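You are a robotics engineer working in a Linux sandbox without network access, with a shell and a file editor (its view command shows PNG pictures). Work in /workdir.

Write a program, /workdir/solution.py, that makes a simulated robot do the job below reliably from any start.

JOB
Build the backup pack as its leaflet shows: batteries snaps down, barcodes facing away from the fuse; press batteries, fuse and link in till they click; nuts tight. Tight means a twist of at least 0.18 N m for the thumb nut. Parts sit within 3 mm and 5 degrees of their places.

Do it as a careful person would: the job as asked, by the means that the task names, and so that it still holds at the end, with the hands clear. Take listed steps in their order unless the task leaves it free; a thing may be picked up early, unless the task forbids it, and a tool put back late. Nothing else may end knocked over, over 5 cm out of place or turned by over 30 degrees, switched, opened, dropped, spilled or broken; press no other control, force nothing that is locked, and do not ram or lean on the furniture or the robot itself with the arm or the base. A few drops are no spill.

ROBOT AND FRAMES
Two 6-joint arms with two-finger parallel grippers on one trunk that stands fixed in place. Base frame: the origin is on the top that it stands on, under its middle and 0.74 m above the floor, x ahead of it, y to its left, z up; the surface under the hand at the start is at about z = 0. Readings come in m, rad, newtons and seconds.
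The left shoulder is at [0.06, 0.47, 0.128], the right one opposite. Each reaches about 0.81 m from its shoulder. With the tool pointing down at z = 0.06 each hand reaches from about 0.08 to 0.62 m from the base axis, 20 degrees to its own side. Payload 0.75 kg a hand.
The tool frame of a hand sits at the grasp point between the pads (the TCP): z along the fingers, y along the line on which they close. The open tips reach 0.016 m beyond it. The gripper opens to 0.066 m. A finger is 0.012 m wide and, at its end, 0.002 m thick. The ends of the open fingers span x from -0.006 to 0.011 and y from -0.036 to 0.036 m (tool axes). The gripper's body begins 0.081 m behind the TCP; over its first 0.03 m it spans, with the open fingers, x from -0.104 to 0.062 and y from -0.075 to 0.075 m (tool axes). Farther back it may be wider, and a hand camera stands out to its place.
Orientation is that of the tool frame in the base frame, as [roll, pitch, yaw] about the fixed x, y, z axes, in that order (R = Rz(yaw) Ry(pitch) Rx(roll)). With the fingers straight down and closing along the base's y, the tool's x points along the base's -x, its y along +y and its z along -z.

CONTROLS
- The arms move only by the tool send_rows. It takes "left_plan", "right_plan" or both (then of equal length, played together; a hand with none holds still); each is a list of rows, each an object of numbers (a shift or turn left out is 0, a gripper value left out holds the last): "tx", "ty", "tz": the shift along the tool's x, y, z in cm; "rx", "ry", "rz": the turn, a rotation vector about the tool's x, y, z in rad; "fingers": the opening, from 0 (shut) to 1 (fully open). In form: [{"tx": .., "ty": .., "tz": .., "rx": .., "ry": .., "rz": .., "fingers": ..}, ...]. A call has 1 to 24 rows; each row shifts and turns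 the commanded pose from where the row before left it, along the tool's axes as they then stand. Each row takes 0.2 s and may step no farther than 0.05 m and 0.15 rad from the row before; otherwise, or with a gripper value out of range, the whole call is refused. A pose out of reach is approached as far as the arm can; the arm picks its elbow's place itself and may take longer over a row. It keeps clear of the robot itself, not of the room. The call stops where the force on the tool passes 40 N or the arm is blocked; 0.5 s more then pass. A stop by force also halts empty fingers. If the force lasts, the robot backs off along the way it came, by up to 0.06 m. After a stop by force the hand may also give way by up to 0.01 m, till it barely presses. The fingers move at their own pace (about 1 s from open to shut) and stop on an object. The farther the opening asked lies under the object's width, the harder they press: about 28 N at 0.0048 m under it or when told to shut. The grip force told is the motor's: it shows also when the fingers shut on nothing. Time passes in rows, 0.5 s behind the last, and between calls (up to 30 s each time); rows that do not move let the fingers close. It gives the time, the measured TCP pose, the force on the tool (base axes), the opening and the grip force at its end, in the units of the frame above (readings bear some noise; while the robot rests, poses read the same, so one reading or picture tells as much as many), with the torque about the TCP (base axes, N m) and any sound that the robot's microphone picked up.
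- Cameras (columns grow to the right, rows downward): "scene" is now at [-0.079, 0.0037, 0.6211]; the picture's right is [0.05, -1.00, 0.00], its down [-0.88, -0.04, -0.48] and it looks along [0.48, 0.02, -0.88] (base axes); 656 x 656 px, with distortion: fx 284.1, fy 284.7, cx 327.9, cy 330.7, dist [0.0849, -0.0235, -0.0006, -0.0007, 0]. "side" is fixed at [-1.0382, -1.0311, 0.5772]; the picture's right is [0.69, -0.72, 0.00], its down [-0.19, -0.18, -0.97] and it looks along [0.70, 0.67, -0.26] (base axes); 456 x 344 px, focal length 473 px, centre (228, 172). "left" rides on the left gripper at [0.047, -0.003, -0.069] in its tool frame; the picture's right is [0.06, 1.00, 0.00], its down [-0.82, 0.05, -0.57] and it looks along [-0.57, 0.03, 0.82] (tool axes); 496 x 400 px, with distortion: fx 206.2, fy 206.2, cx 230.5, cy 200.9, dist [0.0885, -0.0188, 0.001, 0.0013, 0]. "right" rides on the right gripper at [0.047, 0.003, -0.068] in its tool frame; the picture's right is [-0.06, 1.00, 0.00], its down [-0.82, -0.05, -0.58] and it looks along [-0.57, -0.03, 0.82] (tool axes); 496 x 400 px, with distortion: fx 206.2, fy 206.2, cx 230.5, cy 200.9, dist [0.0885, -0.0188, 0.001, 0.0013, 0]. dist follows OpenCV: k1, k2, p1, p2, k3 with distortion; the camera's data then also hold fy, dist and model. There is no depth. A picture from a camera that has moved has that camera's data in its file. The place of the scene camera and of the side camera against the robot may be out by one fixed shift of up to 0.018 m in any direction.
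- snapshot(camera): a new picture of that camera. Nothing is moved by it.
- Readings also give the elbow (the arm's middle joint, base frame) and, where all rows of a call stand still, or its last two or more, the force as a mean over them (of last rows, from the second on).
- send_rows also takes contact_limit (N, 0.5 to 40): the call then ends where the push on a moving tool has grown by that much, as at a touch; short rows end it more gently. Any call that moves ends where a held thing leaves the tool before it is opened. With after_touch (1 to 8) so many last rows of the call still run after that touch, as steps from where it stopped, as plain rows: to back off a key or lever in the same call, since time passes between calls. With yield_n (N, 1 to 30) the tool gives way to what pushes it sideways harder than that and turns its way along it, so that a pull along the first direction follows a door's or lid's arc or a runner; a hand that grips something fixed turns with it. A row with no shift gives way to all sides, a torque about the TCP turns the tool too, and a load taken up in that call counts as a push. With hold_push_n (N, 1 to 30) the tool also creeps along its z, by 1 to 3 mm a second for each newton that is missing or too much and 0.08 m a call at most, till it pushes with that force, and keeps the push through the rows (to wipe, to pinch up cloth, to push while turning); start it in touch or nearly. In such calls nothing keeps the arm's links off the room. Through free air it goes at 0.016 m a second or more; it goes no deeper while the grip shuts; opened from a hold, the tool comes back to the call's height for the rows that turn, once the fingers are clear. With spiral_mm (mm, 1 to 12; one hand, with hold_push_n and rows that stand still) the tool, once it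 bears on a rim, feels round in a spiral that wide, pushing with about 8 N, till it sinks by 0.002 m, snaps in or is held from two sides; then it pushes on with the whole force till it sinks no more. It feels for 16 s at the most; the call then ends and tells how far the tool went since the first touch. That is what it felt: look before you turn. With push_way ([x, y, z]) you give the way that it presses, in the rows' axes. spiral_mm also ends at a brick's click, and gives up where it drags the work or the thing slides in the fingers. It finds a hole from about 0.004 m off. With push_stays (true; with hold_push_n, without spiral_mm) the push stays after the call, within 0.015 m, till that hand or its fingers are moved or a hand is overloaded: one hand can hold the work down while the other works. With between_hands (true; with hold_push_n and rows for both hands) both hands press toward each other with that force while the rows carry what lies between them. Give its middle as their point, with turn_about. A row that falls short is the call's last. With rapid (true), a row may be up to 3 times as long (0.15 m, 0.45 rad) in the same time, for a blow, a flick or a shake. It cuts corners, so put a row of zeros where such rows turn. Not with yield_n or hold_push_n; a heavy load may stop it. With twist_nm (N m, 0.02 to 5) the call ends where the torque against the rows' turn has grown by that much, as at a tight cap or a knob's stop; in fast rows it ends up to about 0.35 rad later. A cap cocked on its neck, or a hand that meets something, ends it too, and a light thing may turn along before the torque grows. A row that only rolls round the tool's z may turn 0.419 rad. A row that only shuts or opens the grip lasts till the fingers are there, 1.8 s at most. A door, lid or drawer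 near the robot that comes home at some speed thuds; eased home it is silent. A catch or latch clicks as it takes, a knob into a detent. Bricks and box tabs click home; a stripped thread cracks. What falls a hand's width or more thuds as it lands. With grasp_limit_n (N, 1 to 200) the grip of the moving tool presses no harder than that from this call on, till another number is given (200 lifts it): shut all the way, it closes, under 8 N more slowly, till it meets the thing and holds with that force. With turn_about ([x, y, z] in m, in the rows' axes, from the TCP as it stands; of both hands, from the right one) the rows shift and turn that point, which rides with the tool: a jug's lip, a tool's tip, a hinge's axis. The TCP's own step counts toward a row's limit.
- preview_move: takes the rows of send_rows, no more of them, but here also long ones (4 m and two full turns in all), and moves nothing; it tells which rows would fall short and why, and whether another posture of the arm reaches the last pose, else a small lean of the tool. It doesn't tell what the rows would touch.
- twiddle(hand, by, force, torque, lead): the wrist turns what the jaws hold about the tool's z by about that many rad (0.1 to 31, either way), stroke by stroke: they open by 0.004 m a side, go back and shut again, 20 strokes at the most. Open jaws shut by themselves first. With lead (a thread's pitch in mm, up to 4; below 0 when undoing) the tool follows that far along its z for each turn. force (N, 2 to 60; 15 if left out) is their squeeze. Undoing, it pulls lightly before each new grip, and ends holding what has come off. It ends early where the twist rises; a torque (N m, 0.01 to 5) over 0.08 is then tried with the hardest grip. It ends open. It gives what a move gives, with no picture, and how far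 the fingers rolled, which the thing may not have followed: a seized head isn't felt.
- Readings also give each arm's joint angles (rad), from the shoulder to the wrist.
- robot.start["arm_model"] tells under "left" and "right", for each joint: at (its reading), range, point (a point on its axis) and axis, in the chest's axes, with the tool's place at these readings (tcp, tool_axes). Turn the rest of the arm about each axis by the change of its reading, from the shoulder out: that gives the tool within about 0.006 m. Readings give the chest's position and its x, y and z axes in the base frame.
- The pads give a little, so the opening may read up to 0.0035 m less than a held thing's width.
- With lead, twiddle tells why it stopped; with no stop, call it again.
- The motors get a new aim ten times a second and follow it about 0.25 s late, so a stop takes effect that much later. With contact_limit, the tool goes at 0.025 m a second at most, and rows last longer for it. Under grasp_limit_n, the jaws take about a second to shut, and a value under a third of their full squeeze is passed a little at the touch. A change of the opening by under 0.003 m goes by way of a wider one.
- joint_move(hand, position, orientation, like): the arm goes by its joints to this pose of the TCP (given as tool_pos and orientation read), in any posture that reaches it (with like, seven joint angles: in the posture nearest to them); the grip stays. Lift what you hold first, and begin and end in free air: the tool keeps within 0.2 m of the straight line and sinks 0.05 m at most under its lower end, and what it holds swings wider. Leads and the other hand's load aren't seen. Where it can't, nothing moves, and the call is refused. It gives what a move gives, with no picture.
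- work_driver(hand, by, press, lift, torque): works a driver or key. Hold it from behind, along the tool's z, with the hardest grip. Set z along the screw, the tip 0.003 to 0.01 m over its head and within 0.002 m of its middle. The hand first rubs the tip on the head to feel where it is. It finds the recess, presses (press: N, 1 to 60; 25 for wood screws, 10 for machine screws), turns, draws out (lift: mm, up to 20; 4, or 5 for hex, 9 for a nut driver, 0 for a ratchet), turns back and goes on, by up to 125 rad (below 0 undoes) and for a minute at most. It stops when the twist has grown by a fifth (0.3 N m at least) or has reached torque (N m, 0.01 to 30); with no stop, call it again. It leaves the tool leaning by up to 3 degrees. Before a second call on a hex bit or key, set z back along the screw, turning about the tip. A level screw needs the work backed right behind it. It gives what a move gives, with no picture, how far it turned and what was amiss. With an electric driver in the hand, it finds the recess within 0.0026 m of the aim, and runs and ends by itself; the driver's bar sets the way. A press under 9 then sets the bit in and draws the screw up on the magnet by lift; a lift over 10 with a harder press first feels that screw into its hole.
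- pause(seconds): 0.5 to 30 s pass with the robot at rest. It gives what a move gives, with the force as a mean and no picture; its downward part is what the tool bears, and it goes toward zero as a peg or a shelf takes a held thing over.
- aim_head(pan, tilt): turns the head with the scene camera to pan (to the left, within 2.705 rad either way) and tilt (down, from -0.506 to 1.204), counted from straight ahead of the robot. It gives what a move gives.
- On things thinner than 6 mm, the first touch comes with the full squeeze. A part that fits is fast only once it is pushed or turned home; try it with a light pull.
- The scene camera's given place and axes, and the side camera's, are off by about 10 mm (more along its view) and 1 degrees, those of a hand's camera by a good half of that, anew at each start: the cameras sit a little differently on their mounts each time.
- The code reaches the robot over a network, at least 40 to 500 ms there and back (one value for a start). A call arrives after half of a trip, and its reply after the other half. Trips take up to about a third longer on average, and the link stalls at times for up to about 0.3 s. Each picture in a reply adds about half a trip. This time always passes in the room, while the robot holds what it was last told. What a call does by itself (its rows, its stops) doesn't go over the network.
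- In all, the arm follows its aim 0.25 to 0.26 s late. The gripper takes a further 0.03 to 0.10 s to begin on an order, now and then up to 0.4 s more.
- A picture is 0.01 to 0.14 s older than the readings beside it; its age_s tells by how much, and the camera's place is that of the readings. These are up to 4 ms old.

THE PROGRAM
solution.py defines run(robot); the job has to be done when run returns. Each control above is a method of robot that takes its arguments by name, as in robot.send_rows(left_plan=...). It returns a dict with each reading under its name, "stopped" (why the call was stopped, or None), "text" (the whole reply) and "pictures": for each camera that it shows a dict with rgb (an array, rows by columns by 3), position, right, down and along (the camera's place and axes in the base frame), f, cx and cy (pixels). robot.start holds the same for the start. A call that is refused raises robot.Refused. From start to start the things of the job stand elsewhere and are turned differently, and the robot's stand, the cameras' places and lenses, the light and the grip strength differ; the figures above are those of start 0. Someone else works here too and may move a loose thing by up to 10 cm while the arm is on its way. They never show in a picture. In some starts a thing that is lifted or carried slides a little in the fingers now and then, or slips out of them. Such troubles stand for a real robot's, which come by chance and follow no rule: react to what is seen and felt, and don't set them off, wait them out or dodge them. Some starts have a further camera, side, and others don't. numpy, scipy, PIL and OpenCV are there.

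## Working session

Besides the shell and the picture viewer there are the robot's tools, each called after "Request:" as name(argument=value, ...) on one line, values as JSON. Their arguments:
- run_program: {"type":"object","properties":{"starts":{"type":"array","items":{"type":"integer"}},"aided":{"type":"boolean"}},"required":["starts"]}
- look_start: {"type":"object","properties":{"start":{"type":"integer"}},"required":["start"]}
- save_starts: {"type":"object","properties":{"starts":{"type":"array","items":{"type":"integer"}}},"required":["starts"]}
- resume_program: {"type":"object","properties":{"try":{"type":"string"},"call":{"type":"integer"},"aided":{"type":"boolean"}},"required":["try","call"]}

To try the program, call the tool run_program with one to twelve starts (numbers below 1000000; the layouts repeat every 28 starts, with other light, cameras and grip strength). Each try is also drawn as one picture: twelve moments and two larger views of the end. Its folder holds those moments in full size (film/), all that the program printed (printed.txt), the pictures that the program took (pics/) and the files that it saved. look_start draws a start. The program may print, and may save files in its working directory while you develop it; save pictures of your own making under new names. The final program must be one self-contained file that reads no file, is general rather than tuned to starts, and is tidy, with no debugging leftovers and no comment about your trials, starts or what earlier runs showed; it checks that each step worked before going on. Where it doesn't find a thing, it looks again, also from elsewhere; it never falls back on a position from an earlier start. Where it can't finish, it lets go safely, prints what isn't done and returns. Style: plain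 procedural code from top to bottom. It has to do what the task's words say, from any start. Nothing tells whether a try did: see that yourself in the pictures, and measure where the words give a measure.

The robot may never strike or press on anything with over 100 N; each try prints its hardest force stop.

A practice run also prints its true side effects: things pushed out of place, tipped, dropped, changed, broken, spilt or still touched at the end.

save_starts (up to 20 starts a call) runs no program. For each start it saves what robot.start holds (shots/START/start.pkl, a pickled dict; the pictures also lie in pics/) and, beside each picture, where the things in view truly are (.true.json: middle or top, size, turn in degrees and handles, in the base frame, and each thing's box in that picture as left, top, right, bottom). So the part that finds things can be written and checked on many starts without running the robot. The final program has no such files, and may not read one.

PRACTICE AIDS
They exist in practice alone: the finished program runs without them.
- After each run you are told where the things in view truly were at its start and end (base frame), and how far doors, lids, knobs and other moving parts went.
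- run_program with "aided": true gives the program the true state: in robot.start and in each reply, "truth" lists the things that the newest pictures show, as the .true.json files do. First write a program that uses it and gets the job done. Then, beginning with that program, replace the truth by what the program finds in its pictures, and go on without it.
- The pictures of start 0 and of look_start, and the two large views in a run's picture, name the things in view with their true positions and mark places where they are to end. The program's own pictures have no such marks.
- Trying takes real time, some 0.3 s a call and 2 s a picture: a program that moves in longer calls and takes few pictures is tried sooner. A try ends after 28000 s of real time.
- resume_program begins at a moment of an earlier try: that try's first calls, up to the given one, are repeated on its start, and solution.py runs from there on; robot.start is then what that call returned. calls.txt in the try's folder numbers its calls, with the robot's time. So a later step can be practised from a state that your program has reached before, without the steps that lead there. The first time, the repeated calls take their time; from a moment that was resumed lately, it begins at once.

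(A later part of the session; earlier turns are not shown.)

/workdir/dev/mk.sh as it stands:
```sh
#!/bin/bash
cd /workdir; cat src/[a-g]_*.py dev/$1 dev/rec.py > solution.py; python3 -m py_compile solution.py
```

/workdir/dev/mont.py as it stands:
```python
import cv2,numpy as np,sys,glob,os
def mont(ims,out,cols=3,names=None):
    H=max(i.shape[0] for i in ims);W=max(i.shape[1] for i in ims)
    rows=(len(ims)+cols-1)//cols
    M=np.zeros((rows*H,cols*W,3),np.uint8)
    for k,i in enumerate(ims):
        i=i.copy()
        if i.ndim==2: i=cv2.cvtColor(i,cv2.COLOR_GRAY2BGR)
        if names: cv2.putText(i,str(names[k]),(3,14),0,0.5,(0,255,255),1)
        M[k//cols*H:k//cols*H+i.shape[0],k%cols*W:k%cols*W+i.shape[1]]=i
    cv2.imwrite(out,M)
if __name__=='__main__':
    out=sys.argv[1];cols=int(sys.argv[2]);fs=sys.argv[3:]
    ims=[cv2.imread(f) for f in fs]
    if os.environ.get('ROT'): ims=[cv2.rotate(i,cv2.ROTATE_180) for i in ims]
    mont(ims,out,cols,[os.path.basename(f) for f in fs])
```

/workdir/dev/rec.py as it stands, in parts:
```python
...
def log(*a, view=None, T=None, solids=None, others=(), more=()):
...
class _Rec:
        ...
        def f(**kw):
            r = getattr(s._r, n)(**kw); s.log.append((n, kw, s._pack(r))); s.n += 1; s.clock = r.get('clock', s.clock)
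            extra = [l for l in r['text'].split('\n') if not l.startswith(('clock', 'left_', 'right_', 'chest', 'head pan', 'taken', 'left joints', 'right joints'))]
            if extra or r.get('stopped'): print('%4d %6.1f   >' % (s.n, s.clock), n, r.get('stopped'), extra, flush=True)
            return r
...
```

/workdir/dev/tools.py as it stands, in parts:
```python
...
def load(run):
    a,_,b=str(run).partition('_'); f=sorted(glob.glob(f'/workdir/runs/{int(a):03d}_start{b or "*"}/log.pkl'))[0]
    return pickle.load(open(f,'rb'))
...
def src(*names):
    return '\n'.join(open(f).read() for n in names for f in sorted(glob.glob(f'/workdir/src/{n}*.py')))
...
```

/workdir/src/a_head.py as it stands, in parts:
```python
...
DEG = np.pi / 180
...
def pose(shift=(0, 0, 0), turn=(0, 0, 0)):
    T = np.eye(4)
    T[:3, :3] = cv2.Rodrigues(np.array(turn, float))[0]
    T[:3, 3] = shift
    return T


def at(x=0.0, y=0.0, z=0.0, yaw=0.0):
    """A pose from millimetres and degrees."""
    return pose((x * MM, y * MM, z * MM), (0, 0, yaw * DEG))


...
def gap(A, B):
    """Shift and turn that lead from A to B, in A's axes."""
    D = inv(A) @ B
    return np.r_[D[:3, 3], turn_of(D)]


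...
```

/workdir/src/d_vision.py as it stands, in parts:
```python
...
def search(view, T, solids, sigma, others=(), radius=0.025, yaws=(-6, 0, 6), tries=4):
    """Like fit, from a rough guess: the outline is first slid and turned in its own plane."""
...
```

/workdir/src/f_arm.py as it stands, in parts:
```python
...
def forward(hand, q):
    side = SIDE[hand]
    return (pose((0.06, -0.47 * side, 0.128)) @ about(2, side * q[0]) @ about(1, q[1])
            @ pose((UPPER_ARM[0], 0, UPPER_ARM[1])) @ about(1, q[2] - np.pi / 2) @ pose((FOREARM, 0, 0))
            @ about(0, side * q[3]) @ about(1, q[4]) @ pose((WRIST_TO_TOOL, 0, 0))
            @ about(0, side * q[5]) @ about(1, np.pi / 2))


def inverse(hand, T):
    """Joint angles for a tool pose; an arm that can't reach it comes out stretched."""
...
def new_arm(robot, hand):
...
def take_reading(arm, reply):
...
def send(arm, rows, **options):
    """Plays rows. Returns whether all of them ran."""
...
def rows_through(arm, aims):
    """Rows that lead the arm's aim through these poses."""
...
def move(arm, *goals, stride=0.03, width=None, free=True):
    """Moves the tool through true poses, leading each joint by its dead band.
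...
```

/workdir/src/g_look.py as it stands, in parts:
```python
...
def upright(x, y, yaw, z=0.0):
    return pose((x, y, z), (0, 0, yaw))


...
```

Request:
run_program(starts=[4,5])

```text
start 4: the program ran to its end; ended at 96 s after 65 calls; force stops 0; side effects: none; picture: runs/007_start4/film.png
truly, at the start (base frame, m): backup pack base middle [0.172, 0.007, 0.043], turned -78.0 degrees; clamp plate middle [0.179, -0.235, 0.028], turned -93.0 degrees; backup battery middle [0.194, 0.347, 0.032], turned -88.0 degrees; backup battery middle [0.196, 0.287, 0.032], turned 92.0 degrees; backup battery middle [0.198, 0.227, 0.032], turned -88.0 degrees; backup battery middle [0.139, 0.345, 0.032], turned 92.0 degrees; backup battery middle [0.141, 0.285, 0.032], turned -88.0 degrees; backup battery middle [0.143, 0.225, 0.032], turned -88.0 degrees; thumb nut middle [0.112, -0.262, 0.016], turned 87.0 degrees; thumb nut middle [0.11, -0.309, 0.016], turned 87.0 degrees; fuse carrier middle [0.117, -0.162, 0.025], turned -93.0 degrees; link plug middle [0.114, -0.214, 0.027], turned 87.0 degrees; backup pack leaflet middle [0.39, 0.035, 0.133], turned -88.0 degrees; clamp board middle [0.146, -0.233, 0.009], turned -93.0 degrees; battery board middle [0.161, 0.286, 0.011], turned -88.0 degrees; vacuum head leaflet middle [0.621, 0.02, 0.133], turned -90.0 degrees
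truly, at the end (base frame, m): backup pack base middle [0.172, 0.007, 0.043], turned -78.0 degrees; clamp plate middle [0.179, -0.235, 0.028], turned -93.0 degrees; backup battery middle [0.194, 0.347, 0.032], turned -88.0 degrees; backup battery middle [0.196, 0.287, 0.032], turned 92.0 degrees; backup battery middle [0.198, 0.227, 0.032], turned -88.0 degrees; backup battery middle [0.139, 0.345, 0.032], turned 92.0 degrees; backup battery middle [0.141, 0.285, 0.032], turned -88.0 degrees; backup battery middle [0.143, 0.225, 0.032], turned -88.0 degrees; thumb nut middle [0.112, -0.262, 0.016], turned 87.0 degrees; thumb nut middle [0.11, -0.309, 0.016], turned 87.0 degrees; fuse carrier middle [0.117, -0.162, 0.025], turned -93.0 degrees; link plug middle [0.114, -0.214, 0.027], turned 87.0 degrees; clamp board middle [0.146, -0.233, 0.009], turned -93.0 degrees; backup pack leaflet middle [0.39, 0.035, 0.133], turned -88.0 degrees; battery board middle [0.161, 0.286, 0.011], turned -88.0 degrees; teal t-shirt middle [0.365, -0.481, 0.011], its own corners (two of the hem, then the upper outer ends) [[0.485, -0.457, 0.013], [0.483, -0.522, 0.009], [0.397, -0.551, 0.009], [0.398, -0.408, 0.011]], the middle of its top edge [0.49, -0.478, 0.008], 28% lying open
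t dq [  1.42   1.79 -38.4    9.56  14.    -1.26] err [ 2.38  3.54 17.12 -6.08  0.87  5.38]
  55   81.0  b left dq [  3.91   0.66 -10.87  11.85   0.94  -1.98] err [-4.74 29.29 10.41 -2.83  3.35 -0.47]
  55   81.0  b right dq [ -1.71  37.94   0.34  18.63 -16.57  -1.7 ] err [ -2.46  -0.26  15.45   2.49  -0.03 -10.09]
  56   82.4  c left dq [  0.12  13.69 -44.96 -30.51  -2.62   6.61] err [ 3.49 13.43  7.56  4.42  8.87 -4.26]
  56   82.4  c right dq [ 1.33  6.04 -0.71 -2.08 39.73 26.72] err [-7.19  1.99  4.06  2.56  0.6  -7.47]
  57   84.2  d left dq [ -0.41   0.97  76.39   1.28 -19.36  23.67] err [-4.7  30.62  3.64  0.25 -4.88 -5.1 ]
  57   84.2  d right dq [ 34.72   0.57  59.75 -33.52 -35.66  -5.1 ] err [-2.49  7.13 -0.17 -0.14  0.21  5.81]
  58   85.2  a left dq [  8.75 -23.92 -42.29 -10.01 -13.17   3.37] err [-5.06 31.01 15.38  2.81  2.23 -0.39]
  58   85.2  a right dq [-39.96 -54.5  -40.07  17.56   0.5   15.25] err [ 0.95 11.89 19.06 -4.3   1.51 -4.51]
  59   86.6  b left dq [-24.49  -1.06  30.87  41.28  36.47 -37.41] err [ 4.66 18.56 -5.04 -1.4   3.62  0.91]
  59   86.6  b right dq [ 33.82  29.62  -0.68 -20.56 -11.08  -4.17] err [-3.81  0.69  7.32  0.46  2.14 -0.69]
  60   88.0  c left dq [ -6.96  -4.07 -35.01  -8.48 -29.63  -1.34] err [ 3.87 34.4  12.21 -0.7   4.86  2.47]
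  60   88.0  c right dq [-14.29 -14.78  21.88  12.82  26.84 -10.3 ] err [ 2.97 13.79 -0.35 -1.44 -2.56  1.66]
  61   89.9  d left dq [ 30.05   7.07   6.72 -11.79  -3.42  37.02] err [-6.27  7.82  3.66  0.57 -5.3  -7.58]
  61   89.9  d right dq [-16.17  -0.85  -0.07   6.89  -1.55 -10.84] err [-1.59  5.15 17.8  -0.36  1.63 -6.8 ]
  62   90.9  a left dq [-12.47   0.46  -0.23   0.63  11.42 -29.83] err [ 4.96 12.   11.29 -4.9  -9.31  7.06]
  62   90.9  a right dq [  0.18  32.88  29.17  29.9  -35.78  13.89] err [-10.83  -3.61   3.86   1.74  -0.82 -12.56]
  63   92.3  b left dq [17.14 15.22 30.62  6.71  8.22 16.06] err [-3.98 10.    3.35 -1.63 -0.56 -3.53]
  63   92.3  b right dq [ 27.58 -21.26 -59.45 -43.21  56.31   5.58] err [-6.34 10.55 18.41  3.43  3.55 -2.68]
  64   93.7  c left dq [-28.61  -1.45 -34.25   0.15 -16.56 -16.76] err [ 5.32 14.91 10.56  0.52  4.69  1.35]
  64   93.7  c right dq [-23.44 -32.59 -14.44  -4.61 -52.71   3.13] err [ 0.86 12.44 19.12  0.08 -0.06 -4.3 ]
  65   95.5  d left dq [  5.39 -34.57   7.23  -1.92   7.18  -0.05] err [-6.32 35.85 -4.67  3.25  3.44  1.77]
  65   95.5  d right dq [  6.75  50.04  13.84  20.84  46.45 -29.02] err [-5.33 -1.52  2.03 -0.82 -4.03  2.75]

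start 5: the program ran to its end; ended at 100 s after 65 calls; force stops 0; side effects: none; picture: runs/007_start5/film.png
truly, at the start (base frame, m): backup pack base middle [0.159, -0.006, 0.043], turned -73.0 degrees; clamp plate middle [0.185, -0.252, 0.028], turned -95.0 degrees; backup battery middle [0.189, 0.351, 0.032], turned -86.0 degrees; backup battery middle [0.193, 0.291, 0.032], turned 94.0 degrees; backup battery middle [0.197, 0.232, 0.032], turned -86.0 degrees; backup battery middle [0.135, 0.348, 0.032], turned 94.0 degrees; backup battery middle [0.138, 0.288, 0.032], turned -86.0 degrees; backup battery middle [0.142, 0.228, 0.032], turned -86.0 degrees; thumb nut middle [0.118, -0.276, 0.016], turned 85.0 degrees; thumb nut middle [0.114, -0.323, 0.016], turned 85.0 degrees; fuse carrier middle [0.126, -0.177, 0.025], turned -95.0 degrees; link plug middle [0.122, -0.229, 0.027], turned 85.0 degrees; backup pack leaflet middle [0.389, 0.022, 0.133], turned -86.0 degrees; yellow t-shirt middle [0.315, 0.519, 0.011], its own corners (two of the hem, then the upper outer ends) [[0.435, 0.543, 0.013], [0.433, 0.478, 0.009], [0.347, 0.449, 0.009], [0.348, 0.592, 0.011]], the middle of its top edge [0.44, 0.522, 0.008], 27% lying open; vacuum head leaflet middle [0.621, 0.02, 0.133], turned -90.0 degrees; battery board middle [0.158, 0.289, 0.011], turned -86.0 degrees
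truly, at the end (base frame, m): backup pack base middle [0.159, -0.006, 0.043], turned -73.0 degrees; clamp plate middle [0.185, -0.252, 0.028], turned -95.0 degrees; backup battery middle [0.189, 0.351, 0.032], turned -86.0 degrees; backup battery middle [0.193, 0.291, 0.032], turned 94.0 degrees; backup battery middle [0.197, 0.232, 0.032], turned -86.0 degrees; backup battery middle [0.135, 0.348, 0.032], turned 94.0 degrees; backup battery middle [0.138, 0.288, 0.032], turned -86.0 degrees; backup battery middle [0.142, 0.228, 0.032], turned -86.0 degrees; thumb nut middle [0.118, -0.276, 0.016], turned 85.0 degrees; thumb nut middle [0.114, -0.323, 0.016], turned 85.0 degrees; fuse carrier middle [0.126, -0.177, 0.025], turned -95.0 degrees; link plug middle [0.122, -0.229, 0.027], turned 85.0 degrees; clamp board middle [0.152, -0.249, 0.009], turned -95.0 degrees; backup pack leaflet middle [0.389, 0.022, 0.133], turned -86.0 degrees; battery board middle [0.158, 0.289, 0.011], turned -86.0 degrees; teal t-shirt middle [0.365, -0.481, 0.011], its own corners (two of the hem, then the upper outer ends) [[0.485, -0.457, 0.013], [0.483, -0.522, 0.009], [0.397, -0.551, 0.009], [0.398, -0.408, 0.011]], the middle of its top edge [0.49, -0.478, 0.008], 28% lying open
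.79]
  54   83.6  a right dq [  0.59  -0.12 -39.61  11.4   15.73  -1.96] err [ 1.18  1.77 17.61 -4.23  0.8   7.51]
  55   85.0  b left dq [ 1.62 -0.68 -6.89 12.14  1.4  -0.43] err [-5.2  27.24 15.68 -2.35 -0.9   2.94]
  55   85.0  b right dq [  0.37  39.14  -1.12  11.94 -14.94   0.92] err [-1.58 -0.83 14.49 -2.35  1.52 -5.35]
  56   86.5  c left dq [ -0.57  12.96 -43.14 -29.98  -6.55   2.97] err [ 2.34 10.64 14.66  5.43  0.69 -4.49]
  56   86.5  c right dq [ 4.75  4.98  0.08 -0.01 34.2  30.44] err [-2.88  0.36  3.89 -0.21 -3.38  0.99]
  57   88.3  d left dq [ 0.1   0.07 67.49 -0.42 -3.77 21.3 ] err [-5.34 26.93  1.84 -0.43  2.53 -7.7 ]
  57   88.3  d right dq [ 25.81   1.07  58.75 -29.07 -28.59 -17.98] err [-7.09  5.99 -1.35  1.55  3.3   1.4 ]
  58   89.5  a left dq [  8.61 -16.15 -43.91 -10.05 -18.43   1.31] err [-5.85 35.1  11.96  2.08  4.38 -5.05]
  58   89.5  a right dq [-39.14 -55.41 -39.25  21.6   -2.21  16.8 ] err [-2.83  9.85 18.69  1.43  1.89 -7.38]
  59   90.9  b left dq [-25.91  -2.13  37.79  43.27  30.3  -35.38] err [ 2.45 21.58 -1.54 -0.13 -0.4  -1.72]
  59   90.9  b right dq [ 32.68  30.86   0.33 -20.03 -14.35  -1.5 ] err [-8.73 -0.11  7.96  6.72 -0.76 -0.89]
  60   92.3  c left dq [ -4.31  -8.32 -36.22  -8.13 -32.43  -0.54] err [ 4.32 33.18 14.5   0.91 -1.97  0.65]
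  60   92.3  c right dq [ -6.07 -16.42  23.31   5.55  27.46  -8.38] err [ 6.27 11.35  1.73 -2.45 -4.83  3.39]
  61   94.2  d left dq [ 30.48   9.77   0.07 -13.3    6.3   45.71] err [-5.39  9.29 -0.71  0.67 -2.41 -0.72]
  61   94.2  d right dq [-17.27  -0.71  -1.64   9.45  -0.17  -6.94] err [ 0.61  2.85 18.29  1.19  0.73 -1.17]
  62   95.2  a left dq [-12.03   1.06  -1.09   1.1   17.03 -39.49] err [ 6.29 14.08  6.06 -4.33 -0.81  4.25]
  62   95.2  a right dq [  5.15  40.53  22.84  24.3  -29.96  20.13] err [-3.66  1.73 -1.98 -2.31  4.1  -0.71]
  63   96.6  b left dq [14.49 13.93 32.46  8.39  0.87 16.12] err [-5.3  10.8  -0.04  0.63  0.6  -6.28]
  63   96.6  b right dq [ 24.6  -23.32 -53.66 -40.47  46.55   1.67] err [-2.15 13.83 18.37  2.12 -1.29  5.27]
  64   98.1  c left dq [-27.07   1.78 -25.34  -1.3  -21.95  -9.85] err [ 5.53 18.94 16.09  1.33  0.45  5.5 ]
  64   98.1  c right dq [-26.56 -33.56 -17.35  -2.75 -41.37  -1.82] err [ 1.93 14.75 16.16  0.63  6.44 -1.31]
  65   99.9  d left dq [  3.93 -38.12   0.63  -3.27  13.96  -6.35] err [-7.56 36.33 -5.75  2.71  5.99 -0.39]
  65   99.9  d right dq [  7.09  51.14  14.2   19.41  43.18 -31.34] err [-3.92  1.89 -0.57 -1.7  -0.8   3.43]
```

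```bash
cd /workdir && for s in 4 5; do grep -E "before|joint_move|creep" runs/007_start$s/printed.txt | head -14; done; python3 - <<'EOF'
import re,numpy as np
np.set_printoptions(precision=1,suppress=True,linewidth=200)
for s in(4,5):
  rows=[]
  for l in open(f'/workdir/runs/007_start{s}/printed.txt'):
    m=re.search(r'([abcd]) (left|right) dq \[(.*)\] err \[(.*)\]',l)
    if m: rows.append((m[1],m[2],np.array(m[3].split(),float),np.array(m[4].split(),float)))
  for h in('left','right'):
    for p in('a','b','c','d'):
      dq=np.array([r[2] for r in rows if r[1]==h and r[0] in p]); e=np.array([r[3] for r in rows if r[1]==h and r[0] in p])
      out=''
      for j in range(6):
        a=e[dq[:,j]>5,j]; b=e[dq[:,j]<-5,j]
        out+=' | %5.1f(%.1f) %5.1f(%.1f)'%(a.mean(),a.std(),b.mean(),b.std())
      print(s,h[0],p,out)
EOF
```

```text
   2    4.7  before [ -1.64 -20.99   2.28   1.25  -7.49  -1.62]
   3    5.6  joint_move [ 4.44  0.21 -1.26 -0.72  2.49  2.11]
   4    8.6  before [-0.16 -2.58 10.85 -9.94  3.05 -3.77]
   5    9.5  joint_move [ 5.55  6.18  1.48 -4.54  2.14  2.65]
   7   12.0  creep left [-0.36 -1.28  0.35  2.94 -2.48 -0.02]
   7   12.0  creep right [ 0.41 -0.63  1.27  0.   -0.63  0.42]
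   9   15.0  creep left [-0.31 -0.54  1.2  -0.   -0.66 -0.31]
   9   15.0  creep right [-0.17 -0.94  1.18 -0.01 -0.24 -0.16]
  11   18.0  creep left [ 0.93 -1.08  1.73 -1.95 -1.1   1.34]
  11   18.0  creep right [ 0.55  0.   -0.36  0.03  0.32  2.54]
  13   21.3  creep left [-1.67 -1.12 -0.33  0.48 -0.5   0.23]
  13   21.3  creep right [ 3.44  1.95  2.33 -7.16 -1.77  1.19]
  19   29.6  creep left [-0.31 -0.66  0.67  0.49 -1.95 -0.38]
  19   29.6  creep right [ 1.15  1.14  0.9  -0.89 -0.22  1.51]
   2    4.8  before [ -1.1  -20.44   4.66  -2.13  -6.66  -3.29]
   3    5.8  joint_move [10.15  0.47 -0.03 -7.4   2.59 11.33]
   4    9.4  before [ -0.37   2.6    9.27 -12.82   3.09  -3.77]
   5   10.4  joint_move [ 6.33  5.33  1.81 -6.49  2.19  3.74]
   7   13.0  creep left [ 0.36  0.83 -2.    0.    1.17  0.38]
   7   13.0  creep right [ 0.04 -0.49  1.15 -0.   -0.66  0.05]
   9   16.1  creep left [-0.1   0.84 -1.   -0.51  2.1  -0.01]
   9   16.1  creep right [-0.16 -0.79  1.41 -0.01 -0.62 -0.15]
  11   19.2  creep left [ 0.82  0.2   2.19 -0.36  3.68 -0.12]
  11   19.2  creep right [ 1.91 -0.36 -0.8  -1.95  0.34  2.66]
  13   22.6  creep left [ 0.47 -0.07 -1.23 -1.94  0.87  0.82]
  13   22.6  creep right [-0.16 -0.66  1.64 -0.   -0.99 -0.16]
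  19   31.1  creep left [-0.07  0.97 -2.21  0.06  1.22  1.94]
  19   31.1  creep right [-0.53  1.12  0.19  0.99  1.35 -0.97]
4 l a  |  -5.2(0.2)   4.5(1.1) |   9.9(1.5)  31.0(0.0) |   2.9(3.7)  15.0(2.4) |  -3.7(2.3)   1.5(1.4) |  -1.1(4.2)   1.2(1.6) |  -8.1(1.8)   5.0(1.4)
4 l b  |  -4.9(1.1)   5.0(1.0) |  10.0(0.9)  30.5(0.6) |   0.3(4.2)  13.3(2.5) |  -2.5(1.5)   3.5(3.1) |  -0.8(2.0)   0.9(0.4) |  -5.0(1.6)   2.5(2.5)
4 l c  |  -5.5(1.2)   4.4(0.6) |   9.2(2.5)  32.2(1.3) |   3.5(2.7)  10.1(1.9) |  -0.5(0.9)   3.1(2.2) |  -1.3(2.8)   1.8(2.7) |  -6.6(2.5)   3.3(1.2)
4 l d  |  -5.2(1.3)   4.5(1.1) |  11.0(2.5)  33.2(2.4) |   0.1(3.2)  13.5(2.7) |  -2.6(3.8)   3.1(3.4) |   0.7(1.9)   1.9(4.0) |  -5.3(1.8)   3.0(1.8)
4 r a  |  -5.9(0.9)   3.8(2.4) |  -2.5(2.3)  11.1(1.5) |   2.4(1.0)  18.9(1.1) |  -2.8(2.4)   1.5(0.3) |  -1.1(1.8)   1.4(1.5) |  -6.4(3.7)   2.5(0.3)
4 r b  |  -6.1(1.8)   1.3(2.6) |   1.1(1.5)  12.7(2.5) |  -1.2(2.1)  18.3(1.9) |   1.0(1.5)   2.7(1.7) |   2.3(1.5)   2.2(1.5) |  -6.3(3.0)  -2.2(0.0)
4 r c  |  -5.5(0.7)   2.6(1.1) |   0.6(1.4)  12.8(2.4) |  -0.6(0.3)  16.8(1.7) |  -0.7(2.3)   0.5(0.0) |   0.3(2.1)   3.1(2.2) |  -7.4(4.3)   1.8(1.2)
4 r d  |  -4.7(1.4)  -1.6(0.0) |   0.2(1.6)  11.7(1.9) |   0.6(1.3)  17.4(1.4) |  -0.3(2.5)   3.2(2.5) |  -1.3(2.7)   0.4(2.5) |  -7.8(2.0)   1.9(5.1)
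5 l a  |  -6.1(0.2)   4.0(1.6) |   8.7(2.3)  35.1(0.0) |   1.0(3.0)  17.9(3.4) |  -0.9(2.4)   2.5(0.4) |  -2.9(1.9)   1.0(3.1) |  -6.8(0.9)   4.8(2.1)
5 l b  |  -5.7(0.8)   4.9(1.8) |   8.7(1.6)  34.5(0.2) |  -0.2(2.4)  16.0(2.3) |  -0.8(1.1)   2.8(2.4) |  -0.9(2.6)   0.7(2.5) |  -5.4(3.0)   3.6(3.7)
5 l c  |  -6.1(2.1)   6.2(0.5) |   9.6(1.5)  33.0(1.4) |   1.8(2.6)  15.1(0.7) |  -3.6(1.3)   2.8(1.9) |   0.5(2.9)  -1.1(1.4) |  -4.1(2.9)   5.0(2.7)
5 l d  |  -5.7(0.8)   7.3(0.4) |  10.9(1.6)  33.8(2.1) |   1.5(2.3)  14.2(1.6) |  -1.0(2.1)   0.9(1.7) |   1.8(3.9)   2.1(0.8) |  -3.0(3.0)   2.9(3.1)
5 r a  |  -3.6(0.8)   0.1(2.6) |   2.4(1.8)  11.7(1.4) |  -0.8(2.2)  17.6(0.7) |  -1.3(2.4)   1.6(1.1) |   0.2(2.0)   4.7(0.7) |  -4.9(3.0)   2.1(3.6)
5 r b  |  -5.8(2.7)   4.0(3.5) |   0.9(1.1)  13.5(1.7) |  -1.3(2.3)  17.7(2.0) |  -1.0(1.7)   5.1(2.6) |   0.9(1.8)   1.4(2.4) |  -2.8(1.2)   3.6(5.2)
5 r c  |  -8.6(0.0)   2.4(1.8) |   0.8(0.0)  13.1(1.8) |  -0.1(1.8)  17.3(1.0) |  -1.9(1.9)   2.8(3.5) |  -1.1(2.2)   1.8(3.7) |  -1.9(3.3)   1.4(2.8)
5 r d  |  -4.6(3.0)   0.6(0.0) |   1.5(2.2)  12.9(3.1) |  -0.7(1.7)  17.1(1.6) |   0.2(1.1)   3.3(1.2) |  -0.1(1.3)   3.3(1.1) |  -4.4(3.8)   2.2(4.6)
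```

```bash
cd /workdir && python3 - <<'EOF'
import sys; sys.path.insert(0,'/workdir/dev')
from tools import *
exec(src('a','b','c','f'))
np.set_printoptions(precision=1,suppress=True,linewidth=200)
def rd(r,h):
    T=pose(r[h+'_tool_pos']); T[:3,:3]=Rotation.from_euler('xyz',r[h+'_orientation']).as_matrix(); return T
L=load('7_4')
print(L[8][2]['text']); print({k:v for k,v in L[8][2].items() if k!='text'})
for h in('left','right'):
  D=[];G=[]
  prev=None
  for name,kw,r in L[1:]:
    if name=='note': continue
    q=np.array(r[h+'_joint angles']); D.append((inverse(h,rd(r,h))-q)*1000); G.append(gap(forward(h,q),rd(r,h))*1000)
    if name=='pause': print(h,'creep',(q-prev)*1000)
    prev=q
  print(np.mean(D[8:],0),np.std(D[8:],0),np.mean(G[8:],0),np.std(G[8:],0).round(2).tolist())
EOF
```

```text
clock: 13.4
left_tool_pos: [0.176, 0.0122, 0.1242]
left_orientation: [3.136, -0.004, 3.14]
left_contact_force: [0.8, -2.6, 0.6]
left_moment: [0.03, 0.03, 0.04]
left_grip_width: 0.0661
left_grasp_force: 0.0
left_joint angles: [1.321, 0.426, 0.0, 1.321, 0.002, 1.4, 1.319]
left_elbow: [0.1066, 0.3, 0.3758]
right_tool_pos: [0.1633, -0.2591, 0.1142]
right_orientation: [-3.117, 0.0, 3.113]
right_contact_force: [0.7, 1.5, 0.3]
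right_moment: [-0.04, -0.03, 0.03]
right_grip_width: 0.0657
right_grasp_force: 0.1
right_joint angles: [1.122, -0.316, 0.0, 2.29, -0.009, 1.19, 1.154]
right_elbow: [0.0457, -0.5035, 0.4319]
left joints allow a turn about the tool's z of: [4.363, -1.745]
right joints allow a turn about the tool's z of: [1.745, -4.189]
chest position: [0.0001, -0.0001, 0.128]
chest axes: [[1.0, 0.0, 0.0], [0.0, 1.0, 0.0], [0.0, 0.0, 1.0]]
head pan, tilt: [0.035, 1.201]
{'stopped': None, 'clock': 13.4, 'left_tool_pos': [0.176, 0.0122, 0.1242], 'left_orientation': [3.136, -0.004, 3.14], 'left_contact_force': [0.8, -2.6, 0.6], 'left_moment': [0.03, 0.03, 0.04], 'left_grip_width': 0.0661, 'left_grasp_force': 0.0, 'left_joint angles': [1.321, 0.426, 0.0, 1.321, 0.002, 1.4, 1.319], 'left_elbow': [0.1066, 0.3, 0.3758], 'right_tool_pos': [0.1633, -0.2591, 0.1142], 'right_orientation': [-3.117, 0.0, 3.113], 'right_contact_force': [0.7, 1.5, 0.3], 'right_moment': [-0.04, -0.03, 0.03], 'right_grip_width': 0.0657, 'right_grasp_force': 0.1, 'right_joint angles': [1.122, -0.316, 0.0, 2.29, -0.009, 1.19, 1.154], 'right_elbow': [0.0457, -0.5035, 0.4319], "left joints allow a turn about the tool's z of": [4.363, -1.745], "right joints allow a turn about the tool's z of": [1.745, -4.189], 'chest position': [0.0001, -0.0001, 0.128], 'chest axes': [[1.0, 0.0, 0.0], [0.0, 1.0, 0.0], [0.0, 0.0, 1.0]], 'head pan, tilt': [0.035, 1.201], 'pictures': {}}Traceback (most recent call last):
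  File "<stdin>", line 14, in <module>
ValueError: operands could not be broadcast together with shapes (6,) (7,) 
```

```bash
cd /workdir && python3 - <<'EOF'
import sys; sys.path.insert(0,'/workdir/dev')
from tools import *
exec(src('a','b','c','f'))
np.set_printoptions(precision=1,suppress=True,linewidth=200)
def rd(r,h):
    T=pose(r[h+'_tool_pos']); T[:3,:3]=Rotation.from_euler('xyz',r[h+'_orientation']).as_matrix(); return T
for run in('7_4','7_5'):
 L=load(run)
 for h in('left','right'):
  D=[];G=[]
  prev=None;k=0
  for name,kw,r in L[1:]:
    if name=='note': continue
    q=np.delete(r[h+'_joint angles'],2); D.append((inverse(h,rd(r,h))-q)*1000); G.append(gap(forward(h,q),rd(r,h))*1000)
    if name=='pause' and k<5: print(h,'creep',(q-prev)*1000); k+=1
    prev=q
  print(np.mean(D[8:],0),np.std(D[8:],0),np.mean(G[8:],0),np.std(G[8:],0).round(2).tolist())
EOF
```

```text
left creep [ 0.  0. -1.  2.  0.  0.]
left creep [0. 0. 2. 0. 0. 0.]
left creep [0. 0. 0. 0. 0. 0.]
left creep [ 0. -1.  0.  0. -1.  0.]
left creep [ 0.  2. -2.  0.  0.  0.]
[ 0.2 -0.1  0.3 -0.8 -0.2  1.1] [0.6 0.8 1.1 0.8 1.  0.9] [-0.1  0.   0.  -0.2 -0.8 -0.8] [0.29, 0.22, 0.36, 1.11, 0.84, 0.99]
right creep [0. 0. 0. 0. 2. 0.]
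right creep [0. 0. 0. 0. 0. 0.]
right creep [0. 0. 0. 0. 0. 0.]
right creep [ 1.  0.  4. -7. -2.  0.]
right creep [0. 2. 2. 0. 0. 0.]
[ 0.1 -0.3  0.1 -0.8 -0.2  1.3] [1.1 0.9 0.7 0.9 0.8 1.2] [-0.1 -0.  -0.1 -0.  -0.9  0.8] [0.21, 0.25, 0.16, 1.03, 0.81, 1.04]
left creep [ 0.  0. -3.  0.  2.  0.]
left creep [0. 0. 0. 0. 0. 0.]
left creep [ 0.  0.  3. -1.  2.  2.]
left creep [ 0.  0. -2.  0.  0.  0.]
left creep [ 0.  0. -1.  2.  0.  0.]
[ 0.2 -0.2  0.3 -0.7 -0.2  1.1] [0.7 0.9 1.1 0.9 1.1 0.9] [-0.   0.  -0.   0.  -0.7 -0.8] [0.33, 0.21, 0.34, 1.18, 0.92, 1.0]
right creep [0. 0. 0. 0. 0. 0.]
right creep [ 0. -2.  0.  0.  0.  0.]
right creep [ 0. -2.  0.  0.  0.  0.]
right creep [ 0.  0.  0.  0.  0. -1.]
right creep [0. 0. 1. 0. 0. 0.]
[ 0.4 -0.2  0.3 -0.6 -0.6  1.3] [0.8 0.8 0.9 1.  1.  1.3] [-0.   0.   0.  -0.2 -0.7  0.7] [0.16, 0.25, 0.25, 1.08, 1.01, 0.98]
```

```bash
cd /workdir && python3 - <<'EOF'
import sys; sys.path.insert(0,'/workdir/dev')
from tools import *
exec(src('a','b','c','f'))
np.set_printoptions(precision=1,suppress=True,linewidth=200)
L=load('6_4')
def rd(r,h):
    T=pose(r[h+'_tool_pos']); T[:3,:3]=Rotation.from_euler('xyz',r[h+'_orientation']).as_matrix(); return T
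aim=rd(L[0][2],'left'); q0=inverse('left',aim); n=0
for name,kw,r in L[1:]:
    if name=='note': continue
    n+=1
    if name=='send_rows' and 'left_plan' in kw:
        for row in kw['left_plan']:
            aim=aim@pose([row.get(k,0)/100 for k in('tx','ty','tz')],[row.get(k,0) for k in('rx','ry','rz')])
            if n in(18,19,21): print('    aim',inverse('left',aim)*1000)
        q=inverse('left',rd(r,'left'))
        if n>=16: print(n,r['clock'],'q',q*1000,r['left_joint angles'],'err',(q-inverse('left',aim))*1000); q0=q
    if n>21: break
EOF
```

```text
16 18.5 q [1093.2 -227.7 2088.2  -34.8 1237.8 1188.8] [1.093, -0.227, 0.0, 2.087, -0.033, 1.239, 1.187] err [  6.5   5.1  14.4 -11.   -6.1   9.8]
    aim [1131.  -133.8 1988.9  -28.4 1246.7 1248.6]
    aim [1158.9  -50.4 1897.3  -28.6 1256.6 1296.5]
    aim [1182.7   32.8 1798.7  -28.5 1273.5 1340. ]
    aim [1203.2  116.6 1692.2  -28.1 1297.6 1380. ]
    aim [1221.   202.  1576.7  -27.6 1329.1 1417. ]
    aim [1236.7  290.3 1450.1  -23.  1368.7 1451.5]
    aim [1250.5  383.5 1309.1  -22.3 1417.7 1484. ]
    aim [1262.9  484.7 1147.8  -21.6 1479.  1514.6]
    aim [1273.9  600.2  954.   -20.9 1558.3 1543.4]
    aim [1273.9  600.2  954.   -20.9 1558.3 1543.4]
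18 21.3 q [1273.9  600.   965.5  -32.4 1555.5 1539.3] [1.272, 0.6, 0.0, 0.967, -0.031, 1.555, 1.536] err [ -0.1  -0.2  11.5 -11.5  -2.9  -4.1]
    aim [1260.7  582.1 1021.4  -24.8 1501.3 1535.9]
    aim [1258.4  581.1 1066.4  -24.7 1452.3 1544.3]
    aim [1258.4  581.1 1066.4  -24.7 1452.3 1544.3]
19 22.5 q [1263.9  600.5 1047.1  -32.3 1466.3 1541. ] [1.264, 0.6, 0.0, 1.047, -0.031, 1.466, 1.539] err [  5.5  19.4 -19.3  -7.6  14.   -3.3]
    aim [1268.3  618.1 1082.7  -14.7 1416.9 1552.6]
    aim [1272.4  637.6 1095.9   -8.6 1382.8 1560.4]
    aim [1272.4  637.6 1095.9   -8.6 1382.8 1560.4]
21 24.1 q [1268.5  636.5 1091.6  -22.9 1383.5 1556.7] [1.269, 0.635, 0.0, 1.093, -0.021, 1.384, 1.557] err [ -3.9  -1.   -4.3 -14.3   0.7  -3.7]
```

```bash
cd /workdir && cat > dev/x4.py <<'EOF'

HAND = np.array([[0, -1, 0, 0], [-1, 0, 0, 0.0025], [0, 0, -1, 0], [0, 0, 0, 1.0]])
def run(robot):
    rng=np.random.default_rng(1)
    L,R=new_arm(robot,'left'),new_arm(robot,'right')
    move(R,upright(0.28,-0.3,-90*DEG,0.2)@HAND)
    arm=L
    def show(tag,q0): log(tag,'q3 %.2f'%arm['joints'][2],'dq',(arm['joints']-q0)*1000,'err',(arm['joints']-inverse('left',arm['aim']))*1000)
    for y in(0.05,-0.04,-0.075):
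        P=upright(0.17,y,-90*DEG,0.16)@HAND
        move(arm,pose((0,0,0.01))@P)
        r=robot.joint_move(hand=arm['hand'],position=P[:3,3].tolist(),orientation=Rotation.from_matrix(P[:3,:3]).as_euler('xyz').tolist())
        q0=arm['joints'];take_reading(arm,r); arm['aim']=P.copy(); show('jm',q0)
        for rows in([1.5,1.5],[0],[0,0,0,0],[.5],[.5],[.5],[.5],[0,0],[-1,-1,-1,-1],[0,0,0],[.4]*6,[0,0],[.1]*4,[.1]*4,[.1]*4,[-2,-2]):
            q0=arm['joints']
            aims=[];A=arm['aim']
            for z in rows: A=A@at(0,0,z*10); aims.append(A)
            send(arm,rows_through(arm,aims)); show(str(rows)[:14].ljust(14),q0)
EOF
bash dev/mk.sh x4.py
```

```text
(no output)
```

Request:
run_program(starts=[4], aided=true)

```text
start 4: the program ran to its end; ended at 65 s after 55 calls; force stops 0; side effects: none; picture: runs/008_start4/film.png
truly, at the start (base frame, m): backup pack base middle [0.172, 0.007, 0.043], turned -78.0 degrees; clamp plate middle [0.179, -0.235, 0.028], turned -93.0 degrees; backup battery middle [0.194, 0.347, 0.032], turned -88.0 degrees; backup battery middle [0.196, 0.287, 0.032], turned 92.0 degrees; backup battery middle [0.198, 0.227, 0.032], turned -88.0 degrees; backup battery middle [0.139, 0.345, 0.032], turned 92.0 degrees; backup battery middle [0.141, 0.285, 0.032], turned -88.0 degrees; backup battery middle [0.143, 0.225, 0.032], turned -88.0 degrees; thumb nut middle [0.112, -0.262, 0.016], turned 87.0 degrees; thumb nut middle [0.11, -0.309, 0.016], turned 87.0 degrees; fuse carrier middle [0.117, -0.162, 0.025], turned -93.0 degrees; link plug middle [0.114, -0.214, 0.027], turned 87.0 degrees; backup pack leaflet middle [0.39, 0.035, 0.133], turned -88.0 degrees; clamp board middle [0.146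, -0.233, 0.009], turned -93.0 degrees; battery board middle [0.161, 0.286, 0.011], turned -88.0 degrees; vacuum head leaflet middle [0.621, 0.02, 0.133], turned -90.0 degrees
truly, at the end (base frame, m): backup pack base middle [0.172, 0.007, 0.043], turned -78.0 degrees; clamp plate middle [0.179, -0.235, 0.028], turned -93.0 degrees; backup battery middle [0.194, 0.347, 0.032], turned -88.0 degrees; backup battery middle [0.196, 0.287, 0.032], turned 92.0 degrees; backup battery middle [0.198, 0.227, 0.032], turned -88.0 degrees; backup battery middle [0.139, 0.345, 0.032], turned 92.0 degrees; backup battery middle [0.141, 0.285, 0.032], turned -88.0 degrees; backup battery middle [0.143, 0.225, 0.032], turned -88.0 degrees; thumb nut middle [0.112, -0.262, 0.016], turned 87.0 degrees; thumb nut middle [0.11, -0.309, 0.016], turned 87.0 degrees; fuse carrier middle [0.117, -0.162, 0.025], turned -93.0 degrees; link plug middle [0.114, -0.214, 0.027], turned 87.0 degrees; clamp board middle [0.146, -0.233, 0.009], turned -93.0 degrees; backup pack leaflet middle [0.39, 0.035, 0.133], turned -88.0 degrees; teal t-shirt middle [0.365, -0.481, 0.011], its own corners (two of the hem, then the upper outer ends) [[0.485, -0.457, 0.013], [0.483, -0.522, 0.009], [0.397, -0.551, 0.009], [0.398, -0.408, 0.011]], the middle of its top edge [0.49, -0.478, 0.008], 28% lying open; box leaflet middle [0.621, -0.412, 0.133], turned -90.0 degrees
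  35   42.3  [0.1, 0.1, 0.1 q3 1.02 dq [ -0.04   0.69   9.49  -0.   -10.18  -0.05] err [-2.28 13.63  4.35  0.8   1.25 -3.98]
  36   43.7  [0.1, 0.1, 0.1 q3 1.03 dq [  0.1    0.51  11.46   0.44 -13.92   0.06] err [-2.18 12.86  4.68  1.25 -0.26 -3.92]
  37   44.7  [-2, -2]       q3 0.92 dq [   0.63    0.56 -110.54   -1.32  125.06    0.67] err [-1.55 15.75 23.52 -0.07 -6.91 -3.26]
  39   46.9  jm q3 0.40 dq [   0.03  -43.19  199.36   -0.96 -115.58   -1.02] err [ 1.75 40.87 -1.57 -3.44  2.46  4.3 ]
  40   47.8  [1.5, 1.5]     q3 0.64 dq [  -1.13  -71.38  240.91    1.96 -169.14   -2.39] err [ 0.62 36.   10.43 -1.48 -4.28  1.91]
  41   48.6  [0]            q3 0.64 dq [ 0.66 -1.23  1.63 -1.95 -0.81  0.5 ] err [ 1.28 34.78 12.06 -3.42 -5.08  2.41]
  42   50.0  [0, 0, 0, 0]   q3 0.64 dq [ 0.    0.13 -0.91 -0.    0.78 -0.  ] err [ 1.28 34.91 11.15 -3.42 -4.3   2.4 ]
  43   50.8  [0.5]          q3 0.66 dq [ -0.07  -0.84  20.64   0.01 -19.8    0.  ] err [ 1.21 38.65  6.44 -3.42 -3.33  2.41]
  44   51.6  [0.5]          q3 0.67 dq [  0.17  -1.69  15.54   0.01 -13.85   0.22] err [ 1.38 40.58 -1.53 -3.4   2.7   2.63]
  45   52.4  [0.5]          q3 0.70 dq [ -0.8   -3.12  25.55   1.94 -22.04  -0.67] err [ 0.58 40.25  2.11 -1.47 -0.21  1.96]
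  46   53.2  [0.5]          q3 0.72 dq [  0.41  -2.94  20.18  -1.94 -17.64   0.42] err [ 1.   39.38  1.76 -3.41  0.62  2.37]
  47   54.2  [0, 0]         q3 0.72 dq [ 0.    0.02 -0.7  -0.    0.68 -0.  ] err [ 1.   39.39  1.06 -3.41  1.3   2.37]
  48   55.5  [-1, -1, -1, - q3 0.51 dq [   0.26   17.02 -204.05    0.39  169.78   -0.18] err [ 1.25 10.74 17.62 -3.02 -3.86  2.19]
  49   56.7  [0, 0, 0]      q3 0.51 dq [-0.11 -0.93 -1.63 -0.    2.56 -0.12] err [ 1.15  9.81 15.99 -3.02 -1.3   2.07]
  50   58.5  [0.4, 0.4, 0.4 q3 0.66 dq [  -0.04   -9.77  142.76   -0.4  -115.73    0.21] err [ 1.1  36.39  9.02 -3.42 -3.66  2.29]
  51   59.5  [0, 0]         q3 0.66 dq [ 0.07 -2.3   4.33  0.   -2.03  0.07] err [ 1.17 34.09 13.35 -3.42 -5.68  2.36]
  52   60.9  [0.1, 0.1, 0.1 q3 0.68 dq [  0.66  -2.66  15.69   0.03 -13.03   0.71] err [ 1.83 34.54  9.82 -3.39 -2.61  3.07]
  53   62.3  [0.1, 0.1, 0.1 q3 0.69 dq [ -0.35  -1.04  15.64  -0.01 -14.6   -0.3 ] err [ 1.48 36.05  7.32 -3.4  -1.62  2.77]
  54   63.7  [0.1, 0.1, 0.1 q3 0.70 dq [ -0.42  -1.59  10.57   0.59 -11.93  -0.35] err [ 1.06 36.52  0.7  -2.81  1.59  2.42]
  55   64.7  [-2, -2]       q3 0.49 dq [   0.24   22.65 -208.98    0.14  170.05   -2.33] err [  1.31   3.99  30.92  -2.67 -12.38   0.09]
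```

```bash
cd /workdir; head -36 runs/008_start4/printed.txt
```

```text
   3    6.7  jm q3 1.44 dq [  0.08  -0.22  35.35   0.66 -29.78   0.06] err [ 5.55 11.01  1.08 -2.06  3.49  4.24]
   4    7.7  [1.5, 1.5]     q3 1.51 dq [ -0.25  16.01  72.35  -0.72 -93.71   0.12] err [ 5.3   8.2  -0.56 -2.77  2.6   4.35]
   5    8.5  [0]            q3 1.51 dq [-0.16  0.72  0.29 -0.   -1.01 -0.16] err [ 5.14  8.92 -0.26 -2.78  1.58  4.19]
   6    9.9  [0, 0, 0, 0]   q3 1.51 dq [-0.38  0.73 -0.06 -0.   -0.67 -0.38] err [ 4.76  9.65 -0.32 -2.78  0.91  3.81]
   7   10.7  [0.5]          q3 1.52 dq [  0.15   1.81  12.07  -0.01 -13.88   0.19] err [ 4.91  7.46  0.55 -2.79  2.23  4.  ]
   8   11.4  [0.5]          q3 1.53 dq [ -0.39   5.01  10.4   -0.02 -15.41  -0.34] err [ 4.52  8.25  0.06 -2.8   1.93  3.66]
   9   12.2  [0.5]          q3 1.54 dq [  0.45   5.2    7.39  -0.   -12.58   0.49] err [ 4.98  8.99 -3.14 -2.81  4.39  4.15]
  10   13.0  [0.5]          q3 1.56 dq [ -0.19   2.74  13.93  -0.02 -16.67  -0.14] err [ 4.79  7.03  0.52 -2.83  2.69  4.02]
  11   14.0  [0, 0]         q3 1.55 dq [ 0.18  1.23 -0.8  -0.53  1.51  0.33] err [ 4.97  8.26 -0.28 -3.35  4.2   4.35]
  12   15.4  [-1, -1, -1, - q3 1.48 dq [ -0.86  -9.22 -75.82   1.36 115.38  -1.63] err [ 4.11 29.96 14.84 -2.   -2.29  2.71]
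  13   16.6  [0, 0, 0]      q3 1.48 dq [-0.39 -1.4  -0.35  0.5  -0.19 -0.48] err [ 3.71 28.56 14.49 -1.49 -2.48  2.23]
  14   18.4  [0.4, 0.4, 0.4 q3 1.52 dq [  0.01   1.11  41.71  -0.38 -68.78   0.35] err [ 3.72 12.95 -0.78 -1.87  2.45  2.57]
  15   19.3  [0, 0]         q3 1.52 dq [ 0.06  0.49 -0.03 -0.26  0.51  0.12] err [ 3.78 13.44 -0.82 -2.13  2.96  2.7 ]
  16   20.7  [0.1, 0.1, 0.1 q3 1.53 dq [ -0.21  -1.01  11.87   0.27 -11.82   0.93] err [ 3.57  9.1   2.26 -1.86  3.25  3.63]
  17   22.1  [0.1, 0.1, 0.1 q3 1.54 dq [  0.05   1.31   6.98  -0.95 -12.67   0.15] err [ 3.62  6.94  0.66 -2.81  2.65  3.78]
  18   23.5  [0.1, 0.1, 0.1 q3 1.55 dq [ -0.43   5.12   5.79  -0.01 -10.9   -0.4 ] err [ 3.19  8.43 -1.95 -2.82  3.76  3.38]
  19   24.5  [-2, -2]       q3 1.47 dq [  0.15 -11.2  -70.88   0.85 114.35  -0.27] err [ 3.34 26.61 20.15 -1.97 -4.25  3.11]
  21   26.9  jm q3 0.87 dq [  0.59   1.47  26.74  -3.53 -35.18   2.31] err [-5.27 12.15  0.22  5.59  3.84 -4.35]
  22   27.9  [1.5, 1.5]     q3 0.99 dq [   1.58   -1.07  111.96   -3.83 -107.65   -1.05] err [-3.69 14.57  6.04  1.75 -1.15 -5.4 ]
  23   28.7  [0]            q3 0.98 dq [ 0.35  1.76 -2.06 -0.43  2.25  0.37] err [-3.33 16.33  3.98  1.32  1.1  -5.04]
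  24   30.1  [0, 0, 0, 0]   q3 0.99 dq [ 0.14 -0.5   1.55  0.   -1.05  0.14] err [-3.19 15.82  5.53  1.32  0.05 -4.89]
  25   30.9  [0.5]          q3 0.99 dq [ -0.15   1.28   7.72  -0.32 -12.15  -0.13] err [-3.33 16.29 -2.    1.    3.97 -5.02]
  26   31.6  [0.5]          q3 1.01 dq [ -0.29  -1.54  19.73  -0.   -18.2   -0.31] err [-3.63 13.58  3.09  1.    1.6  -5.33]
  27   32.4  [0.5]          q3 1.02 dq [  0.41   1.51   9.02  -0.31 -13.68   0.44] err [-3.21 13.59 -1.98  0.69  3.51 -4.89]
  28   33.2  [0.5]          q3 1.04 dq [  0.12  -0.57  18.43  -0.22 -16.88   0.13] err [-3.09 11.19  2.91  0.47  1.99 -4.76]
  29   34.2  [0, 0]         q3 1.04 dq [ 0.19  0.04  0.93  0.   -0.97  0.19] err [-2.91 11.24  3.84  0.48  1.01 -4.58]
  30   35.6  [-1, -1, -1, - q3 0.94 dq [  -0.15   -1.06 -100.01    0.91  119.74   -0.2 ] err [-3.05 14.92 29.02  1.39 -9.19 -4.78]
  31   36.8  [0, 0, 0]      q3 0.93 dq [-0.02  1.99 -8.15 -0.    6.16 -0.01] err [-3.07 16.9  20.87  1.39 -3.03 -4.79]
  32   38.5  [0.4, 0.4, 0.4 q3 1.00 dq [  0.59  -1.36  66.52  -1.03 -78.71   0.64] err [-2.49 15.48  7.47  0.36 -1.76 -4.15]
  33   39.5  [0, 0]         q3 1.00 dq [ 0.19 -0.04  0.74  0.   -0.7   0.19] err [-2.3  15.44  8.21  0.36 -2.46 -3.96]
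  34   40.9  [0.1, 0.1, 0.1 q3 1.01 dq [  0.06  -0.58  10.01   0.44 -11.38   0.03] err [-2.24 14.01  6.35  0.8  -1.13 -3.93]
  35   42.3  [0.1, 0.1, 0.1 q3 1.02 dq [ -0.04   0.69   9.49  -0.   -10.18  -0.05] err [-2.28 13.63  4.35  0.8   1.25 -3.98]
  36   43.7  [0.1, 0.1, 0.1 q3 1.03 dq [  0.1    0.51  11.46   0.44 -13.92   0.06] err [-2.18 12.86  4.68  1.25 -0.26 -3.92]
  37   44.7  [-2, -2]       q3 0.92 dq [   0.63    0.56 -110.54   -1.32  125.06    0.67] err [-1.55 15.75 23.52 -0.07 -6.91 -3.26]
  39   46.9  jm q3 0.40 dq [   0.03  -43.19  199.36   -0.96 -115.58   -1.02] err [ 1.75 40.87 -1.57 -3.44  2.46  4.3 ]
  40   47.8  [1.5, 1.5]     q3 0.64 dq [  -1.13  -71.38  240.91    1.96 -169.14   -2.39] err [ 0.62 36.   10.43 -1.48 -4.28  1.91]
```

```bash
cd /workdir && python3 - <<'EOF'
import sys; sys.path.insert(0,'/workdir/dev')
from tools import *
exec(src('a','b','c','f'))
np.set_printoptions(precision=2,suppress=True,linewidth=200)
def rd(r,h):
    T=pose(r[h+'_tool_pos']); T[:3,:3]=Rotation.from_euler('xyz',r[h+'_orientation']).as_matrix(); return T
def jac(h,q):
    T=forward(h,q); J=[]
    for j in range(6):
        g=gap(T,forward(h,q+1e-5*np.eye(6)[j]))/1e-5; J.append(np.r_[T[:3,:3]@g[:3],T[:3,:3]@g[3:]])
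    return np.array(J)
L=load('6_4')
aim=rd(L[0][2],'left'); q0=inverse('left',aim); n=0
for name,kw,r in L[1:]:
    if name=='note': continue
    n+=1
    if name=='send_rows' and 'left_plan' in kw:
        for row in kw['left_plan']:
            aim=aim@pose([row.get(k,0)/100 for k in('tx','ty','tz')],[row.get(k,0) for k in('rx','ry','rz')])
        q=inverse('left',rd(r,'left'))
        if n>=18: print(n,'tau',jac('left',q)@np.r_[r['left_contact_force'],r['left_moment']],'err',(q-inverse('left',aim))*1000)
    if n>32: break
L=load('7_4'); rows=[]
import re
E={'left':[],'right':[]}
pr=[l for l in open('runs/007_start4/printed.txt') if ' dq ' in l]
rs=[r for n,kw,r in L[1:] if n=='send_rows' and len(kw)==2]
for k,r in enumerate(rs):
    for i,h in enumerate(('left','right')):
        e=np.array(re.search(r'err \[(.*)\]',pr[2*k+i])[1].split(),float)
        E[h].append(np.r_[e,jac(h,inverse(h,rd(r,h)))@np.r_[r[h+'_contact_force'],r[h+'_moment']]])
for h in E:
    A=np.array(E[h]); print(h,[ (round(np.polyfit(A[:,j]/1000,A[:,6+j],1)[0]),round(np.corrcoef(A[:,j],A[:,6+j])[0,1],2)) for j in range(6)])
EOF
```

```text
18 tau [ 0.05  0.57  1.28  0.02  0.89 -0.05] err [ -0.07  -0.16  11.49 -11.46  -2.88  -4.09]
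19 tau [-0.28 -0.16 -0.45 -0.11 -0.29 -0.02] err [  5.52  19.41 -19.25  -7.62  14.02  -3.33]
21 tau [-0.49 -0.19 -0.1  -0.23  0.05 -0.05] err [ -3.88  -1.05  -4.33 -14.27   0.75  -3.68]
23 tau [-0.59 -0.33 -0.03 -0.3   0.11 -0.04] err [ -2.16  -1.78  -2.15 -13.87  -0.22   0.2 ]
25 tau [-0.11  0.59  0.84  0.01  0.43  0.  ] err [ 6.87 14.24  6.62 -9.9   0.31  8.61]
27 tau [ 0.35 -0.22 -0.49  0.09 -0.32 -0.06] err [  7.86   1.71 -13.98 -17.19   5.66  -2.69]
28 tau [-0.03 -0.59 -0.4  -0.05 -0.02 -0.01] err [  1.91   8.85 -21.06 -15.18  15.88   0.02]
29 tau [-0.54 -2.66 -1.24 -0.2   0.27  0.04] err [ -3.05  -3.05 -20.83 -15.11  15.34   8.36]
30 tau [-0.13 -4.05 -1.78 -0.08  0.48 -0.04] err [ -3.28  -6.65 -20.48 -15.03  14.58   3.02]
31 tau [-0.49 -6.89 -3.48 -0.25  0.37 -0.04] err [ -3.06 -15.15 -11.64 -14.98   7.27  -0.79]
32 tau [-0.13 -9.65 -4.08 -0.08  1.22 -0.08] err [ -2.91 -29.34 -18.25 -14.71  20.05   2.93]
left [(9, np.float64(0.17)), (8, np.float64(0.22)), (71, np.float64(0.7)), (0, np.float64(-0.01)), (28, np.float64(0.24)), (4, np.float64(0.66))]
right [(13, np.float64(0.43)), (12, np.float64(0.31)), (55, np.float64(0.85)), (2, np.float64(0.04)), (22, np.float64(0.24)), (3, np.float64(0.53))]
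```

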